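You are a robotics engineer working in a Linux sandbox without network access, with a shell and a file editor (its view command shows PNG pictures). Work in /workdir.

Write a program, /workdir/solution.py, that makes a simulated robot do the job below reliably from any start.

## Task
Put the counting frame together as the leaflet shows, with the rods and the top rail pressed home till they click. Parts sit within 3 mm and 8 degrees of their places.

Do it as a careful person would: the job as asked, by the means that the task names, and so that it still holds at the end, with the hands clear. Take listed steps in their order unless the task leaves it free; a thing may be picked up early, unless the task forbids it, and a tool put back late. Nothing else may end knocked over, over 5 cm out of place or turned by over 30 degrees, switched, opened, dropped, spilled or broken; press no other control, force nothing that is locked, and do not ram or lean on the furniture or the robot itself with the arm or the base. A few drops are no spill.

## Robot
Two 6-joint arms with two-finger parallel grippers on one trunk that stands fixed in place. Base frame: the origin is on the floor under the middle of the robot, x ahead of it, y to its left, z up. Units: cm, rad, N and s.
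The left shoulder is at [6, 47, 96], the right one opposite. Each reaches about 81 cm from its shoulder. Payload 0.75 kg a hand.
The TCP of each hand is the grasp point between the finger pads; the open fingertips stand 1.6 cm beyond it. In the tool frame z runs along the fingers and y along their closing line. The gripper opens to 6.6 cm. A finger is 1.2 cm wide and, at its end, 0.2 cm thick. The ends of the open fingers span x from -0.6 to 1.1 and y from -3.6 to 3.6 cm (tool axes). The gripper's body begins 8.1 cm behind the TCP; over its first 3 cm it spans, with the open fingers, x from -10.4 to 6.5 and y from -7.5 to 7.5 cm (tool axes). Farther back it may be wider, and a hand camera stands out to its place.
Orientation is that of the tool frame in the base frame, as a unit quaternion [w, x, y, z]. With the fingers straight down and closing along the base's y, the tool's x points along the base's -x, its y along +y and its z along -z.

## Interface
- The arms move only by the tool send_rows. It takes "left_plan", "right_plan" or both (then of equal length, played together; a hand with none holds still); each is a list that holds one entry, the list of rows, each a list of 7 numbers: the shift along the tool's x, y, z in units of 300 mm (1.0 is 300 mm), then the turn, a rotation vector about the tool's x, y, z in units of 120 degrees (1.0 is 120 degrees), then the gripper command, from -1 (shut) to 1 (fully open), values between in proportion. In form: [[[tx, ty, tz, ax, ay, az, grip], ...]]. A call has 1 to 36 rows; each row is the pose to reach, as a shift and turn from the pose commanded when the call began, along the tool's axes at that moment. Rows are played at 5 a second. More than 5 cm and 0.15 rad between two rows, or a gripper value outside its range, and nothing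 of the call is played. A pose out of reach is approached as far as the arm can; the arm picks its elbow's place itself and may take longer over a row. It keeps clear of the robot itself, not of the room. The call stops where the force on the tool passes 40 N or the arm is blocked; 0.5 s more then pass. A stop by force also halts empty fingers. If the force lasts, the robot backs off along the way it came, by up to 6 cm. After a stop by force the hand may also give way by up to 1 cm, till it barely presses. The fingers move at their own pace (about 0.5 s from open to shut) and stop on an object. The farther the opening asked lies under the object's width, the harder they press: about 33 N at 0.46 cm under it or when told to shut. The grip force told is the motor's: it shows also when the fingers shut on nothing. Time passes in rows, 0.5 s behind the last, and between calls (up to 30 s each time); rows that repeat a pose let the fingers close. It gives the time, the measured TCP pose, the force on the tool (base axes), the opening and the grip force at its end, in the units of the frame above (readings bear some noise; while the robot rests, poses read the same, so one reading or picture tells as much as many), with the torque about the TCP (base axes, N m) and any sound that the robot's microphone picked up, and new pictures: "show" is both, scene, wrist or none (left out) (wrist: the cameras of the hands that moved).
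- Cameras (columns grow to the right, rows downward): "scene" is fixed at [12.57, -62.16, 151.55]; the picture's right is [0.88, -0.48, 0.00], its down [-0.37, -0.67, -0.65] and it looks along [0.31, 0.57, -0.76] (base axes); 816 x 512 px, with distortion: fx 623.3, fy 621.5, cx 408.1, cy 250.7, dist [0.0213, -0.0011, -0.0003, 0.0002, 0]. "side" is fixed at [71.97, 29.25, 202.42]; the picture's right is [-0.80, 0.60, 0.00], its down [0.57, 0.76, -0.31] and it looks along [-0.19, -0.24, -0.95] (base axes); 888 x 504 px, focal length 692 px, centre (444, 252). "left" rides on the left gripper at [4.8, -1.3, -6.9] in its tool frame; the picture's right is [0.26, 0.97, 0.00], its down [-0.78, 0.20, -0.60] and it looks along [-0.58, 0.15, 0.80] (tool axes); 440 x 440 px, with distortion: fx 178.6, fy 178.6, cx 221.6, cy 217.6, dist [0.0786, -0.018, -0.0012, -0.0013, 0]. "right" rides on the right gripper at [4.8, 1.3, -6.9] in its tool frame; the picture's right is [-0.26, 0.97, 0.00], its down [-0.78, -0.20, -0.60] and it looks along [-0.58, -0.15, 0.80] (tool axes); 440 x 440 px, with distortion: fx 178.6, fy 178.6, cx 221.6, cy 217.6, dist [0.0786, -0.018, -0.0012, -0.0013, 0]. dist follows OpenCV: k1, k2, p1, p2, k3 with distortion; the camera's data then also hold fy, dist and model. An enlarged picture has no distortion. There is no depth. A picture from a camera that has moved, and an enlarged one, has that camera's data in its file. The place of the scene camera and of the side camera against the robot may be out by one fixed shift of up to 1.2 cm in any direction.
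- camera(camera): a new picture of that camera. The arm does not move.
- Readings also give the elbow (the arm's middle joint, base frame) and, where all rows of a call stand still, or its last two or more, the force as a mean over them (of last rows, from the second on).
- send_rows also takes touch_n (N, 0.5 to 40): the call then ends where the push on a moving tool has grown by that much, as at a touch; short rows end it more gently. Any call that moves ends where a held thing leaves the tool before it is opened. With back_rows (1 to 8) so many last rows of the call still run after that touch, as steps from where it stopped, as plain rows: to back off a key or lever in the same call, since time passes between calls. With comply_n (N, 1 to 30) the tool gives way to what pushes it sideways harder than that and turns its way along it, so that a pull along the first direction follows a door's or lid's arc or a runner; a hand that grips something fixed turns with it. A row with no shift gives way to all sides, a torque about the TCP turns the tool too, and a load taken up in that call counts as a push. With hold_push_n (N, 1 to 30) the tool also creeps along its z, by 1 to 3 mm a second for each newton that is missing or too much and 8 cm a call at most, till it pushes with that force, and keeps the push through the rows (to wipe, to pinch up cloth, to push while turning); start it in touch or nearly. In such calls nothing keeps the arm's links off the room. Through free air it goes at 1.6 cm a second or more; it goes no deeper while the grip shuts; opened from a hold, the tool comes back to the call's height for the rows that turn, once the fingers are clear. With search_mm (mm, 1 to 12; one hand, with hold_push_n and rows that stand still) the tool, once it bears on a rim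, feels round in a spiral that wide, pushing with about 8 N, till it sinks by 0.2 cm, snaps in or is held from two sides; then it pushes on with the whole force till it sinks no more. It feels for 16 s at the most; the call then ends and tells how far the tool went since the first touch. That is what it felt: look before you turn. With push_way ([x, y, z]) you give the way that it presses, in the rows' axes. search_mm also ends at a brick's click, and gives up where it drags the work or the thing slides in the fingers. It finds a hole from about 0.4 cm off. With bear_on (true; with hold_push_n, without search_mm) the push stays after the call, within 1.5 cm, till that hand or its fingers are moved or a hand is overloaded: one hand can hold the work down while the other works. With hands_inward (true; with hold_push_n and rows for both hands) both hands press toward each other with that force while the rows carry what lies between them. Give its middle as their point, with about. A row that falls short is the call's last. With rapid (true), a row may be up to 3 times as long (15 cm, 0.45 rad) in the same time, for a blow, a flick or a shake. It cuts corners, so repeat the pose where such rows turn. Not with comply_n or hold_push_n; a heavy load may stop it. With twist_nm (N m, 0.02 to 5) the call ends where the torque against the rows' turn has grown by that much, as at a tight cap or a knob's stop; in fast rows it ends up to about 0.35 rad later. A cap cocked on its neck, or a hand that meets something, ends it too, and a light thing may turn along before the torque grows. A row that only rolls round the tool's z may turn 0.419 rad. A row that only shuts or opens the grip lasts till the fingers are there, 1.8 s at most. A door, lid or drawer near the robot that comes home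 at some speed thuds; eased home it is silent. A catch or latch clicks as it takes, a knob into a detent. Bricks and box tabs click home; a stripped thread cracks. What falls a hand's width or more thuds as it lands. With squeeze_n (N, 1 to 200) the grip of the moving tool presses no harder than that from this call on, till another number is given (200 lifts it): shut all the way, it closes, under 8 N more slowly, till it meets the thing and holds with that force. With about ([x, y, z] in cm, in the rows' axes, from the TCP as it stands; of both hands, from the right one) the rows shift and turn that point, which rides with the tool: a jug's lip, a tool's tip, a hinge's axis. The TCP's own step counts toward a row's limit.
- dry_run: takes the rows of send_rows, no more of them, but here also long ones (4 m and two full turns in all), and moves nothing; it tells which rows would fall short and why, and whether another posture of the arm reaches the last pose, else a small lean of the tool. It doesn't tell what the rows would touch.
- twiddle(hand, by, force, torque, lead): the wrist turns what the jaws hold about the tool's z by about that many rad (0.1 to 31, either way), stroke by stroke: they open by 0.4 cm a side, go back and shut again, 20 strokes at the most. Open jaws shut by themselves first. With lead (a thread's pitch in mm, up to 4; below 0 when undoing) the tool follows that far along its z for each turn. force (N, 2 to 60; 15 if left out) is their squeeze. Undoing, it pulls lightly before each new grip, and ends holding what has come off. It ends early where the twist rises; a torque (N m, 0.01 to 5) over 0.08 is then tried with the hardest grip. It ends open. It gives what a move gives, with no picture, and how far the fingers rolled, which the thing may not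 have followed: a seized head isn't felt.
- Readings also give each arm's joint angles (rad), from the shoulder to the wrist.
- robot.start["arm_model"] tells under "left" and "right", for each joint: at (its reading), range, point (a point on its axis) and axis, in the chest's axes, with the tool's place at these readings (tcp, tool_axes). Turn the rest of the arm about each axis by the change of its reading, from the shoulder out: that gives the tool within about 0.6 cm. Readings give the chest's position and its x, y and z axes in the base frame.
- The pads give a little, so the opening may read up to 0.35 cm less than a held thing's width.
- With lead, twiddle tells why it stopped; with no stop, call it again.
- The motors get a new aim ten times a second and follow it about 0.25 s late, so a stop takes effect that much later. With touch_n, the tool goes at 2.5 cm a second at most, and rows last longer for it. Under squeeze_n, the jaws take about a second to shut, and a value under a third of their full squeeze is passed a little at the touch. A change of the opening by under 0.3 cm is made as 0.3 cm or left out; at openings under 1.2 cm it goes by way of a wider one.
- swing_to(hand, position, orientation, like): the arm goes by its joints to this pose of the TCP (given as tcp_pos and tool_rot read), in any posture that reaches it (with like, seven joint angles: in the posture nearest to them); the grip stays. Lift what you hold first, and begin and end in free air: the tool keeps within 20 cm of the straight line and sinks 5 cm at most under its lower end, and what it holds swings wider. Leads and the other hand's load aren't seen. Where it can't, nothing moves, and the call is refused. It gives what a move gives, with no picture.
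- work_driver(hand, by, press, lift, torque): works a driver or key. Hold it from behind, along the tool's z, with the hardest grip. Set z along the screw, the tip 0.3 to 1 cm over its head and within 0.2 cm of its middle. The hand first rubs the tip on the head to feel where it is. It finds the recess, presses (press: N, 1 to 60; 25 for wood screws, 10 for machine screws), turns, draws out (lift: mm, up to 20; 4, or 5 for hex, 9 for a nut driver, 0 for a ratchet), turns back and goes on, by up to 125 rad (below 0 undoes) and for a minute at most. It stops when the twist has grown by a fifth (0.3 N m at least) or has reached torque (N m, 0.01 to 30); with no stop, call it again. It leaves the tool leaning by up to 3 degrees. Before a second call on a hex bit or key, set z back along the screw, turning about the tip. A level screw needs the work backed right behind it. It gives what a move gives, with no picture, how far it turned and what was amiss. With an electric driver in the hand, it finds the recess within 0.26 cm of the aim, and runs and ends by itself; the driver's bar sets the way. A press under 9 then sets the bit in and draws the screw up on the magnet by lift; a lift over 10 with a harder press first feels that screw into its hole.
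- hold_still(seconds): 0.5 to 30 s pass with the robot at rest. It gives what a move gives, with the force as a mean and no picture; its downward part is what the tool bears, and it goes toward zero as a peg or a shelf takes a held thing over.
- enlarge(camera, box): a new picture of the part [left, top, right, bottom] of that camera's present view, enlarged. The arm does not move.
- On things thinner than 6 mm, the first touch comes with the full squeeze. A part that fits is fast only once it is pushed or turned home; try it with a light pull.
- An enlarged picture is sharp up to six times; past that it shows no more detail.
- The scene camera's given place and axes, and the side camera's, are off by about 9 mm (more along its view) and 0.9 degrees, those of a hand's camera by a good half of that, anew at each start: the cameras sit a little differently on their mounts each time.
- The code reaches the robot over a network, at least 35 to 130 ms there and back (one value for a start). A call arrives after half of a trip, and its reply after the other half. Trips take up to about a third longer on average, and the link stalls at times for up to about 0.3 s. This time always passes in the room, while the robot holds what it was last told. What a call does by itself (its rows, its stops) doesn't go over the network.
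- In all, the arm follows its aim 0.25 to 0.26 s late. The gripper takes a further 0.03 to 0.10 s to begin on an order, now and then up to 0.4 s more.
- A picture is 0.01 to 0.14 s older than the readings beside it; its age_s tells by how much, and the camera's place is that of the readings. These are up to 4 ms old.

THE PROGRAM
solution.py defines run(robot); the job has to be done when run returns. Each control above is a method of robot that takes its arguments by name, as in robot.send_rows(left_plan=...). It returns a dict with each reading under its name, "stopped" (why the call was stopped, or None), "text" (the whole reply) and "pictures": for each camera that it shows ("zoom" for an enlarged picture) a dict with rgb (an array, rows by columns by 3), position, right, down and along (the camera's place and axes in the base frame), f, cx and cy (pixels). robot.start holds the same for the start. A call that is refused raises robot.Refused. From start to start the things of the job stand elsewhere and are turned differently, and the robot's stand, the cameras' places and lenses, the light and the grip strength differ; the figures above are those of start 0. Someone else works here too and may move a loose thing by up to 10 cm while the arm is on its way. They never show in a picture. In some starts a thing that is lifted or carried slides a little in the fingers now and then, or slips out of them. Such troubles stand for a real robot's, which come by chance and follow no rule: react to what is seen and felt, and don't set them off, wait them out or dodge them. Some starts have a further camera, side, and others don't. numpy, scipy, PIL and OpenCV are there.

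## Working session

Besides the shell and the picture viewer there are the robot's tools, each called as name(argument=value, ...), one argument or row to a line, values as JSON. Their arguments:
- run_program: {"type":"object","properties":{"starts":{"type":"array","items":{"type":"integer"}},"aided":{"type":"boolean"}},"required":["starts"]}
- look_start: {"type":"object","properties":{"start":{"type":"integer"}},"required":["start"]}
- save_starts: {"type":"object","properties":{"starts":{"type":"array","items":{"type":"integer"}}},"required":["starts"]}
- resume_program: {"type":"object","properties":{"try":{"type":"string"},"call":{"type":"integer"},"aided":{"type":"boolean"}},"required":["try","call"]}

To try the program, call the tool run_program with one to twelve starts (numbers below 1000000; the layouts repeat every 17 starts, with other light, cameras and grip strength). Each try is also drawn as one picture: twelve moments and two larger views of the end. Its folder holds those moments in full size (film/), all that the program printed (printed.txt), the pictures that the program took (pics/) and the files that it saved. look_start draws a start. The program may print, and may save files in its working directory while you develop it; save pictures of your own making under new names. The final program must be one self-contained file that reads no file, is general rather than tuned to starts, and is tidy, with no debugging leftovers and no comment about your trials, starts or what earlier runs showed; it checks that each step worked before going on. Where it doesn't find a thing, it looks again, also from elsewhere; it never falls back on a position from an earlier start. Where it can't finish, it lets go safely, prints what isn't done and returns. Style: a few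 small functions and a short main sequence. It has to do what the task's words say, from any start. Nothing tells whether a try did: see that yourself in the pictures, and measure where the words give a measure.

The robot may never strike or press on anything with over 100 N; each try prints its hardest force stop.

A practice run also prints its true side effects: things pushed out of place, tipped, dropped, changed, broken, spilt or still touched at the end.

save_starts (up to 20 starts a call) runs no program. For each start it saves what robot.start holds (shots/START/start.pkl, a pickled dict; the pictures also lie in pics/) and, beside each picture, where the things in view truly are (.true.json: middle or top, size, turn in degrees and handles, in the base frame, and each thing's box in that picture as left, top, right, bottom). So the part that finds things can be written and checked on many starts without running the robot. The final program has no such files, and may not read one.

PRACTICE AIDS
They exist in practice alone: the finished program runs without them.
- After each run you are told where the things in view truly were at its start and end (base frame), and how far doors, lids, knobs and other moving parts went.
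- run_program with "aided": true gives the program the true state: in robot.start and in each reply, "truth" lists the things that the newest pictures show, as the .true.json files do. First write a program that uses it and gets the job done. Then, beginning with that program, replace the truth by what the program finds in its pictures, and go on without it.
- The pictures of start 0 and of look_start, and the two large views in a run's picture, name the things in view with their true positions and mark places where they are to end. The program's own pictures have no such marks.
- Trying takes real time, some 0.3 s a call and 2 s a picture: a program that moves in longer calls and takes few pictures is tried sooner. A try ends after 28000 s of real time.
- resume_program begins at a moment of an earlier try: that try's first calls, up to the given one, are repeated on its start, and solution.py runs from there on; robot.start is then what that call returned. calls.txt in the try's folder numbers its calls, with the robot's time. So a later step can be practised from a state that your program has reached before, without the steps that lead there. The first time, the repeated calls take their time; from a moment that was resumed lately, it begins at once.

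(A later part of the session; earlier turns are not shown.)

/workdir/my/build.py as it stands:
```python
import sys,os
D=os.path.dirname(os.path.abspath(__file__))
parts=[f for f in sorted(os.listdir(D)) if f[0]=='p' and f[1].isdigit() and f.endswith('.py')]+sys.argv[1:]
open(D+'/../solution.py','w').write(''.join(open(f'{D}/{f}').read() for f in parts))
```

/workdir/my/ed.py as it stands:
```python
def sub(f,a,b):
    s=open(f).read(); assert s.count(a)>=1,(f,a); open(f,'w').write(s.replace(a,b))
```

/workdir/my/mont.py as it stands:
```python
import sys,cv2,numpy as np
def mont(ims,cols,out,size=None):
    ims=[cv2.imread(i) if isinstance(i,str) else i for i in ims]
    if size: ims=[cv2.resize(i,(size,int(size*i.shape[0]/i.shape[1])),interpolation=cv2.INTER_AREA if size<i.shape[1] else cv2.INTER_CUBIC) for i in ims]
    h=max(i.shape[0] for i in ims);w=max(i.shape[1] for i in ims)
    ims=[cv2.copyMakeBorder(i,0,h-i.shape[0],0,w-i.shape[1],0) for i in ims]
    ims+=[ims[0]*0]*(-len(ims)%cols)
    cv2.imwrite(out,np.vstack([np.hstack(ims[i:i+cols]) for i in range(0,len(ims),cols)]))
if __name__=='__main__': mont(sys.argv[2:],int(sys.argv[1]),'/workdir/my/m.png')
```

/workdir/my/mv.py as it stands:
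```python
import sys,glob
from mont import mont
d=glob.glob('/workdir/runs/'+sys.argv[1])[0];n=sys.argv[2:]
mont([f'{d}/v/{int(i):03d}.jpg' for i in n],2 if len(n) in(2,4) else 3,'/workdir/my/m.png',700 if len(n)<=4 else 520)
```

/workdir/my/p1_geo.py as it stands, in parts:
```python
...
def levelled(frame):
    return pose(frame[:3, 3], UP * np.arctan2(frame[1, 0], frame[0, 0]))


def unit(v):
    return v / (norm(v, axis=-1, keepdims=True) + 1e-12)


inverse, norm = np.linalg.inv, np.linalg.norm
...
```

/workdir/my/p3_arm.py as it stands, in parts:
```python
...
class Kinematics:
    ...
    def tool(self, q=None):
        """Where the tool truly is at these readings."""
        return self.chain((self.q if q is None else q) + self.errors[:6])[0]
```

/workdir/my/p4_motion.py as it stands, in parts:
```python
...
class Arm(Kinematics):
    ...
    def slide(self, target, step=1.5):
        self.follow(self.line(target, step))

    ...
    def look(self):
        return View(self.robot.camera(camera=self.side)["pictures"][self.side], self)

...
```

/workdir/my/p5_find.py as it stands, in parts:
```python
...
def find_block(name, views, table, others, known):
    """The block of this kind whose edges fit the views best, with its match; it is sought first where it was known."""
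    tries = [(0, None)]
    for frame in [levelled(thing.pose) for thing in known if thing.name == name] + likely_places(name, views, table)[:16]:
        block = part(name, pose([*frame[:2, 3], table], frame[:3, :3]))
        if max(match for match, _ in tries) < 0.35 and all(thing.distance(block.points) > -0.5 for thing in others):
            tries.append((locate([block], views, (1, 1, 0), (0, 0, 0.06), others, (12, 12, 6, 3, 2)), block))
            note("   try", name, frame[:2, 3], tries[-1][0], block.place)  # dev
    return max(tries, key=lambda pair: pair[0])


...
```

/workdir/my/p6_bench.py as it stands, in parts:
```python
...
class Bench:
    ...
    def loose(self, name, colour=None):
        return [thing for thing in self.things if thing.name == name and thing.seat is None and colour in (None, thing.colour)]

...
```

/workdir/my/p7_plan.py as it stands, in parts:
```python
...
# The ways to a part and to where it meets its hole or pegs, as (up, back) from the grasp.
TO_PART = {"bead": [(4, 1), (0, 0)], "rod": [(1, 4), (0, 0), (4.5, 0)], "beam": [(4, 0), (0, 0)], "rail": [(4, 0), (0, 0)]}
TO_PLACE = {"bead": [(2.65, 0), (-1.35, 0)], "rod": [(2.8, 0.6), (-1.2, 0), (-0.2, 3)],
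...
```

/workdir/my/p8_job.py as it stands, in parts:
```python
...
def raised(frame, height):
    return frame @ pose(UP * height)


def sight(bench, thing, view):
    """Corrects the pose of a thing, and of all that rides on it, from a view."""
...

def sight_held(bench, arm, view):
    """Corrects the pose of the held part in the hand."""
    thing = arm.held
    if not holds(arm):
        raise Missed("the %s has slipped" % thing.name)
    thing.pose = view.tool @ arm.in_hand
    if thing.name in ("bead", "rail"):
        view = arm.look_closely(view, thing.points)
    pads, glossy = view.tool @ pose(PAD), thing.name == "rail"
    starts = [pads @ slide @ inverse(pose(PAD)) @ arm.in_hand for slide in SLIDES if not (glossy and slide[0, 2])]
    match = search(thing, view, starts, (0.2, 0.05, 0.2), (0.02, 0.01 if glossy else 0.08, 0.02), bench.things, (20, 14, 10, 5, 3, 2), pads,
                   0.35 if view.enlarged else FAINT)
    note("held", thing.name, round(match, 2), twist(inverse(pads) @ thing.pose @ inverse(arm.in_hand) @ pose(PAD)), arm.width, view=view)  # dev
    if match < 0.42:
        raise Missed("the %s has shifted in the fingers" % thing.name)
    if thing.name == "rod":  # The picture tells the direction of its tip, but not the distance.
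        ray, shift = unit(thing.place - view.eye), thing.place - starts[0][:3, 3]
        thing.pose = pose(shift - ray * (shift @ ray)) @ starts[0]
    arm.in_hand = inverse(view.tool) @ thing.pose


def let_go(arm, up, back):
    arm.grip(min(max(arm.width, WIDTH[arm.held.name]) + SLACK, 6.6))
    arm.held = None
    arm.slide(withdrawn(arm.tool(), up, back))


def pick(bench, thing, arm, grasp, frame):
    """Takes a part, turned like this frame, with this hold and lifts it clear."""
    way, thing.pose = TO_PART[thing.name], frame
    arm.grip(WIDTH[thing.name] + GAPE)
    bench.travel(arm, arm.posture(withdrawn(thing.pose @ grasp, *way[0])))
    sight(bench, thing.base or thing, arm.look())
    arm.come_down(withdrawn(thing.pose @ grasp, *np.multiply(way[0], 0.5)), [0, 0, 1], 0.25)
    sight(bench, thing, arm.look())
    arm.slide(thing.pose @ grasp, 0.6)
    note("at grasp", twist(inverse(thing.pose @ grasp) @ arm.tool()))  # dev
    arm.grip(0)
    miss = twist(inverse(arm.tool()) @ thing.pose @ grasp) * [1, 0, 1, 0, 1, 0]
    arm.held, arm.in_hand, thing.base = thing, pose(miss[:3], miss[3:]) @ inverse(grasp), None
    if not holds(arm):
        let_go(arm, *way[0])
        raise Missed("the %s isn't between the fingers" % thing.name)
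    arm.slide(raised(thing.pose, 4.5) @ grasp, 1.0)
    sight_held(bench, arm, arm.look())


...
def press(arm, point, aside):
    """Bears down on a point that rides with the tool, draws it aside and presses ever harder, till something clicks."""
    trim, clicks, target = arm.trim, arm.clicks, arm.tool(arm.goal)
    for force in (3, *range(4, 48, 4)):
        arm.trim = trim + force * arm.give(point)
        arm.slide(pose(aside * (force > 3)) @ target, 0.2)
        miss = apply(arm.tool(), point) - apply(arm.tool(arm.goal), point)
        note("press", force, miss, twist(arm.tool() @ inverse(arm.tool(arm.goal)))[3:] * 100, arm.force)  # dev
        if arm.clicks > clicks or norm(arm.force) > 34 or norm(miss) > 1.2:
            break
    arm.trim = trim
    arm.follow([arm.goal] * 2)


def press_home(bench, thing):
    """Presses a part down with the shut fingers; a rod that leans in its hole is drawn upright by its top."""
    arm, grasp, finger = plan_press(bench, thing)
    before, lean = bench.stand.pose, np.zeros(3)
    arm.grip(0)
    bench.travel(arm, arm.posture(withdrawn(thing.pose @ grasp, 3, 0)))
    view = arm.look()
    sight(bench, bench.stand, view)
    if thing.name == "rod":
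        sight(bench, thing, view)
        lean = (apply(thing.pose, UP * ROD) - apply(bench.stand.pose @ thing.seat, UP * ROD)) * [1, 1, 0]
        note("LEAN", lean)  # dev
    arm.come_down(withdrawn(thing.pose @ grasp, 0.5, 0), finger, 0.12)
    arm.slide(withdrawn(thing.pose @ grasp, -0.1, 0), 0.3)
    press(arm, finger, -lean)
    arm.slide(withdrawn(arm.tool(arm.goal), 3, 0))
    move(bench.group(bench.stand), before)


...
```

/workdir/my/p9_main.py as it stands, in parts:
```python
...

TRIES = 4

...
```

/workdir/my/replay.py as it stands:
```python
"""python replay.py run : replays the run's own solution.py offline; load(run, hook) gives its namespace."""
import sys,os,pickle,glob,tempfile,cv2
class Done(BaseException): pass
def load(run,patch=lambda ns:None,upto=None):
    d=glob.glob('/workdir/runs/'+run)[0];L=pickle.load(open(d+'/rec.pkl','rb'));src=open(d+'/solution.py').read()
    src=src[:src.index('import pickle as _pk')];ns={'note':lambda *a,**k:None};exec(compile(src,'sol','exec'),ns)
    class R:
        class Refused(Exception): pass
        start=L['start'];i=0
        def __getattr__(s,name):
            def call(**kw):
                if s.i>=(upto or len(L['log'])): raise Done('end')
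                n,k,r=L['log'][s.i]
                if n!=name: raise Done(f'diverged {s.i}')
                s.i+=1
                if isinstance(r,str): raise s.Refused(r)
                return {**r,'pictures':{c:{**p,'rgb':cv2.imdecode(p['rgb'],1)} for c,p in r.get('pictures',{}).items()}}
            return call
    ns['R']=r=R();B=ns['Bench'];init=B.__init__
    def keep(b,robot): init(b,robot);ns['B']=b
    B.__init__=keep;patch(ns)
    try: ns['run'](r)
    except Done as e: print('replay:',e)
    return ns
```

View /workdir/my/m.png

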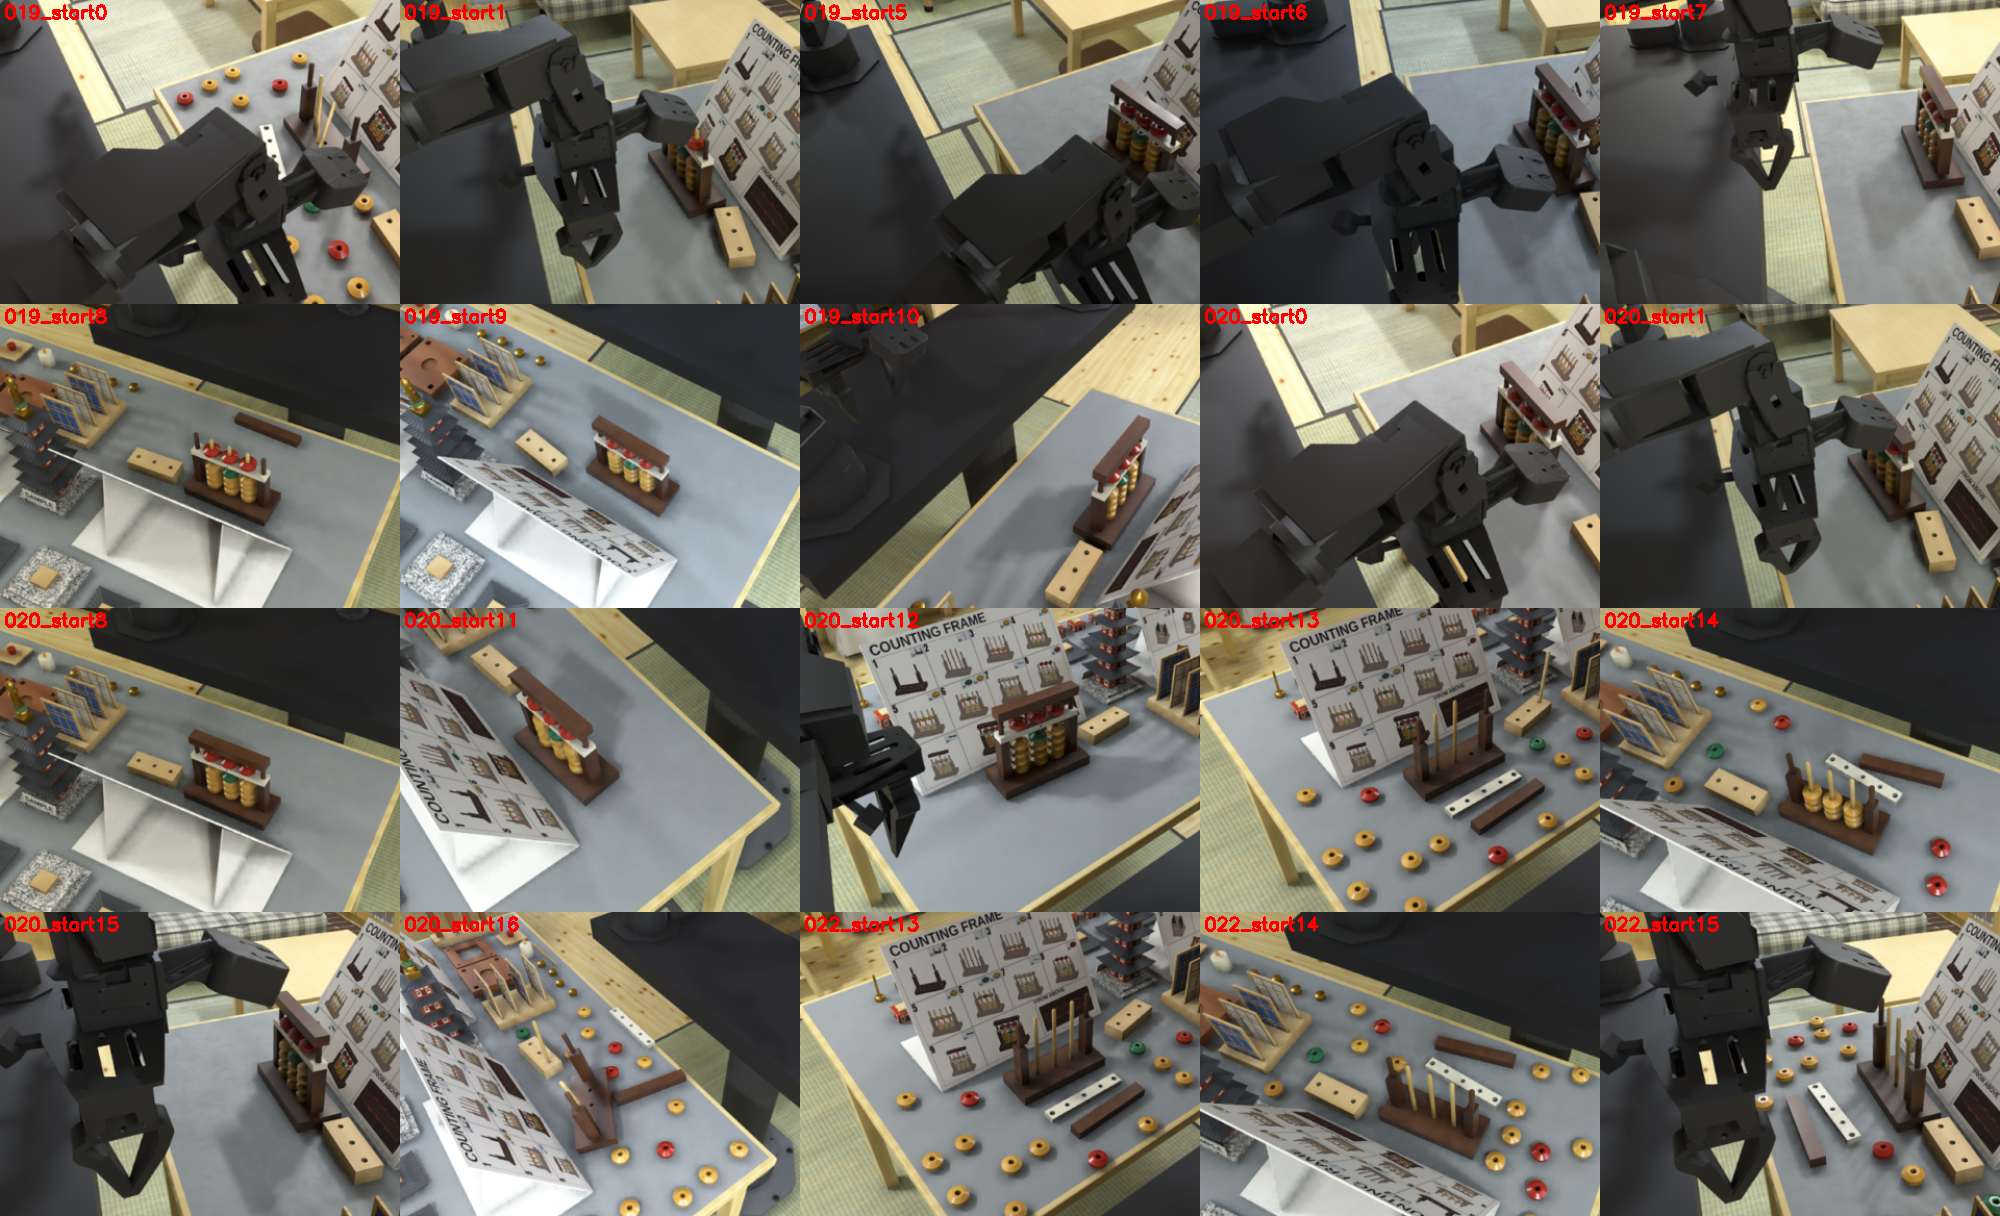

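```bash
cd /workdir/my; cat > t_hold.py <<'E'
from replay import *
import numpy as np
np.set_printoptions(precision=2,suppress=True,linewidth=200)
def patch(ns):
    sh,pick=ns['sight_held'],ns['pick'];S={}
    def p(bench,thing,*a):
        S['first']=thing.name=='rod';pick(bench,thing,*a)
    def s(bench,arm,view):
        if S.pop('first',0):
            h=bench.loose('holder')[0];before=h.pose;lean=(np.linalg.inv(ns['levelled'](arm.held.pose))@arm.held.pose)[:2,2]
            arm.held.pose=view.tool@arm.in_hand
            m=ns['locate']([h],[view],(0.3,0.3,0.1),(0,0,.02),bench.things,(16,8,4,2,2),ample=.12)
            print('  ',ns['R'].i,'match %.2f'%m,ns['twist'](np.linalg.inv(before)@h.pose),'n',sum(t.count for t in ns['locate'].traces),'lean',lean*100,'now',(np.linalg.inv(ns['levelled'](arm.held.pose))@arm.held.pose)[:2,2]*100,flush=True);h.pose=before
        sh(bench,arm,view)
    ns['pick'],ns['sight_held']=p,s
for run in sys.argv[1:]:
    print(run);load(run,patch,128)
E
(python t_hold.py 022_start16 022_start13 020_start{0,1,8} 019_start9 > /tmp/a.txt &  python t_hold.py 022_start15 022_start14 020_start{11,12} 019_start{5,10} > /tmp/b.txt; wait); cat /tmp/a.txt /tmp/b.txt | grep -v replay; python mv.py 022_start16 28 29 30 16
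```

```text
022_start16
   42 match 0.71 [ 0.18 -0.07  0.    0.    0.   -0.01] n 23 lean [-3.02 -3.78] now [-2.17 -3.99]
   85 match 0.80 [ 0.01  0.   -0.08  0.    0.    0.  ] n 32 lean [ 2.68 -2.78] now [ 3.3  -2.73]
   124 match 0.09 [ 0.64  0.09  0.01  0.    0.   -0.  ] n 32 lean [6.09 4.57] now [6.83 4.69]
022_start13
   41 match 0.87 [ 0.04 -0.09  0.05  0.    0.   -0.01] n 69 lean [2.19 4.26] now [2.52 4.06]
   85 match 0.85 [-0.1  -0.04  0.    0.    0.   -0.  ] n 47 lean [ 3.69 -1.24] now [ 3.86 -1.92]
   128 match 0.67 [-0.03 -0.07 -0.01  0.    0.    0.  ] n 17 lean [-2.34 -4.97] now [-2.22 -4.97]
020_start0
   41 match 0.78 [-0.16 -0.02  0.01  0.    0.   -0.02] n 29 lean [-3.64 -3.79] now [-3.58 -4.38]
   77 match 0.84 [0.12 0.06 0.06 0.   0.   0.01] n 41 lean [-0.4  -4.64] now [-0.06 -4.56]
   114 match 0.84 [ 0.1  -0.07  0.05  0.    0.   -0.  ] n 43 lean [4.64 3.38] now [5.04 2.99]
020_start1
   41 match 0.79 [-0.05 -0.03  0.    0.    0.   -0.01] n 30 lean [-4.19 -3.58] now [-4.27 -4.33]
   80 match 0.81 [ 0.02  0.02 -0.03  0.    0.   -0.  ] n 39 lean [-1.13 -5.45] now [-0.34 -4.84]
   119 match 0.62 [-0.04  0.   -0.    0.    0.    0.  ] n 13 lean [ 4.76 -2.12] now [ 4.93 -1.18]
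020_start8
   41 match 0.89 [ 0.08 -0.   -0.05  0.    0.   -0.  ] n 75 lean [-4.09 -0.46] now [-4.04 -0.38]
   79 match 0.85 [-0.02 -0.08 -0.09  0.    0.    0.  ] n 44 lean [ 0.52 -4.99] now [ 0.08 -4.66]
019_start9
   41 match 0.73 [ 0.02 -0.14  0.01  0.    0.   -0.01] n 22 lean [-3.94 -4.07] now [-3.8  -4.51]
   77 match 0.78 [ 0.07 -0.04  0.01  0.    0.    0.  ] n 29 lean [ 0.45 -4.93] now [ 0.74 -4.96]
   115 match 0.79 [-0.03 -0.06  0.    0.    0.   -0.01] n 31 lean [3.1  2.75] now [3.45 2.35]
022_start15
   41 match 0.81 [-0.05 -0.04  0.    0.    0.   -0.  ] n 35 lean [-4.47 -2.58] now [-4.47 -2.58]
   83 match 0.87 [-0.01 -0.06 -0.06  0.    0.   -0.  ] n 59 lean [ 1.17 -4.44] now [ 0.72 -3.78]
   128 match 0.83 [ 0.05 -0.09  0.    0.    0.   -0.01] n 40 lean [5.38 0.94] now [5.17 0.82]
022_start14
   41 match 0.86 [-0.06 -0.01 -0.04  0.    0.   -0.01] n 59 lean [-5.07 -0.35] now [-4.91 -0.11]
   80 match 0.82 [ 0.03 -0.12 -0.04  0.    0.   -0.  ] n 37 lean [-0.18 -5.21] now [ 0.12 -5.18]
   127 match 0.64 [-0.02  0.   -0.    0.    0.    0.  ] n 14 lean [ 4.79 -1.04] now [ 5.88 -0.86]
020_start11
   41 match 0.81 [-0.07 -0.11  0.06  0.    0.   -0.01] n 50 lean [ 4.16 -2.35] now [ 4.48 -2.78]
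   80 match 0.77 [-0.04  0.23 -0.02  0.    0.   -0.01] n 27 lean [-3.28 -4.1 ] now [-2.76 -5.02]
   119 match 0.77 [0.12 0.01 0.   0.   0.   0.  ] n 27 lean [5.42 0.25] now [5.88 0.31]
020_start12
   41 match 0.71 [-0.12 -0.    0.    0.    0.    0.  ] n 20 lean [-1.45 -3.8 ] now [-1.5  -4.59]
   80 match 0.82 [-0.21 -0.06 -0.13  0.    0.    0.  ] n 36 lean [ 1.57 -5.1 ] now [ 1.61 -4.72]
   121 match 0.82 [-0.2  -0.11 -0.09  0.    0.   -0.01] n 37 lean [5.51 2.  ] now [4.56 2.04]
019_start5
   41 match 0.79 [-0.  0. -0.  0.  0. -0.] n 30 lean [-3.21 -3.68] now [-3.05 -4.34]
   81 match 0.83 [-0.05 -0.07 -0.1   0.    0.    0.  ] n 40 lean [ 2.48 -5.02] now [ 2.65 -4.91]
   124 match 0.84 [ 0.04 -0.05 -0.05  0.    0.   -0.01] n 43 lean [5.69 1.9 ] now [5.87 1.27]
019_start10
   41 match 0.82 [-0.09 -0.01 -0.05  0.    0.   -0.  ] n 44 lean [-3.27 -2.85] now [-3.48 -2.6 ]
   82 match 0.82 [ 0.08 -0.09 -0.02  0.    0.    0.01] n 36 lean [ 1.19 -5.46] now [ 0.43 -5.31]
   119 match 0.86 [-0.01 -0.03 -0.04  0.    0.   -0.01] n 48 lean [2.64 3.86] now [2.66 3.34]
```

View /workdir/my/m.png

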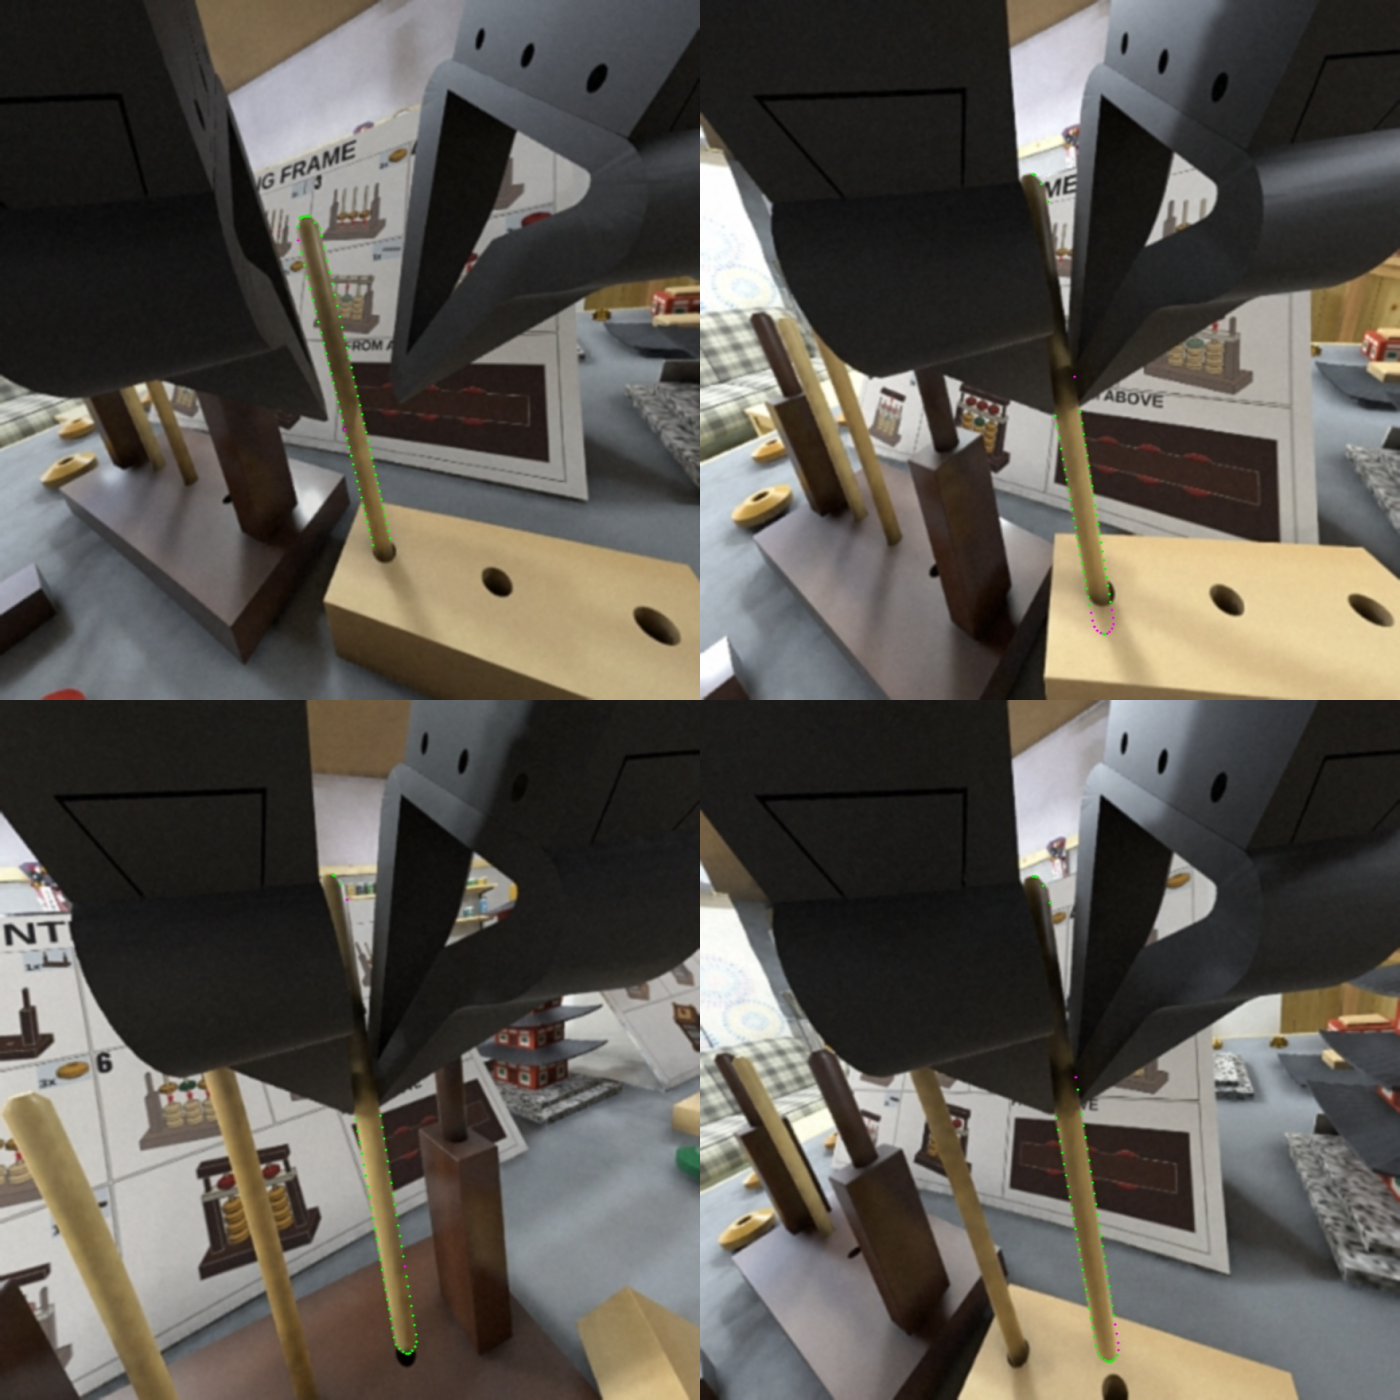

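```bash
cd /workdir/my; python - <<'E'
from ed import sub
sub('p8_job.py','''    way, thing.pose = TO_PART[thing.name], frame
''','''    way, holder, thing.pose = TO_PART[thing.name], thing.base, frame
''')
sub('p8_job.py','sight(bench, thing.base or thing, arm.look())','sight(bench, holder or thing, arm.look())')
sub('p8_job.py','''    arm.slide(raised(thing.pose, 4.5) @ grasp, 1.0)
    sight_held(bench, arm, arm.look())
''','''    lift(bench, arm, levelled(thing.pose), holder)
''')
sub('p8_job.py','''def pick(bench''','''def lift(bench, arm, start, holder):
    """Lifts the held part upright; a holder that comes along with it is set down again."""
    for height in (0.2, 4):
        arm.slide(raised(start, height) @ inverse(arm.in_hand), 1.0)
    view = arm.look()
    try:
        if holder:
            sight(bench, holder, view)
    except Missed:
        arm.slide(start @ inverse(arm.in_hand), 0.5)
        let_go(arm, 1, 4)
        raise
    sight_held(bench, arm, view)


def pick(bench''')
sub('p8_job.py','''    press(arm, finger, -lean)''','''    press(arm, finger, -unit(lean) * min(norm(lean), 0.6))''')
sub('p8_job.py','range(4, 48, 4)','range(6, 60, 4)')
sub('p7_plan.py','(0, 0), (4.5, 0)]','(0, 0), (4, 0)]')
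sub('p9_main.py','TRIES = 4','TRIES = 5')
E
python build.py rec.py
```

```text
(no output)
```

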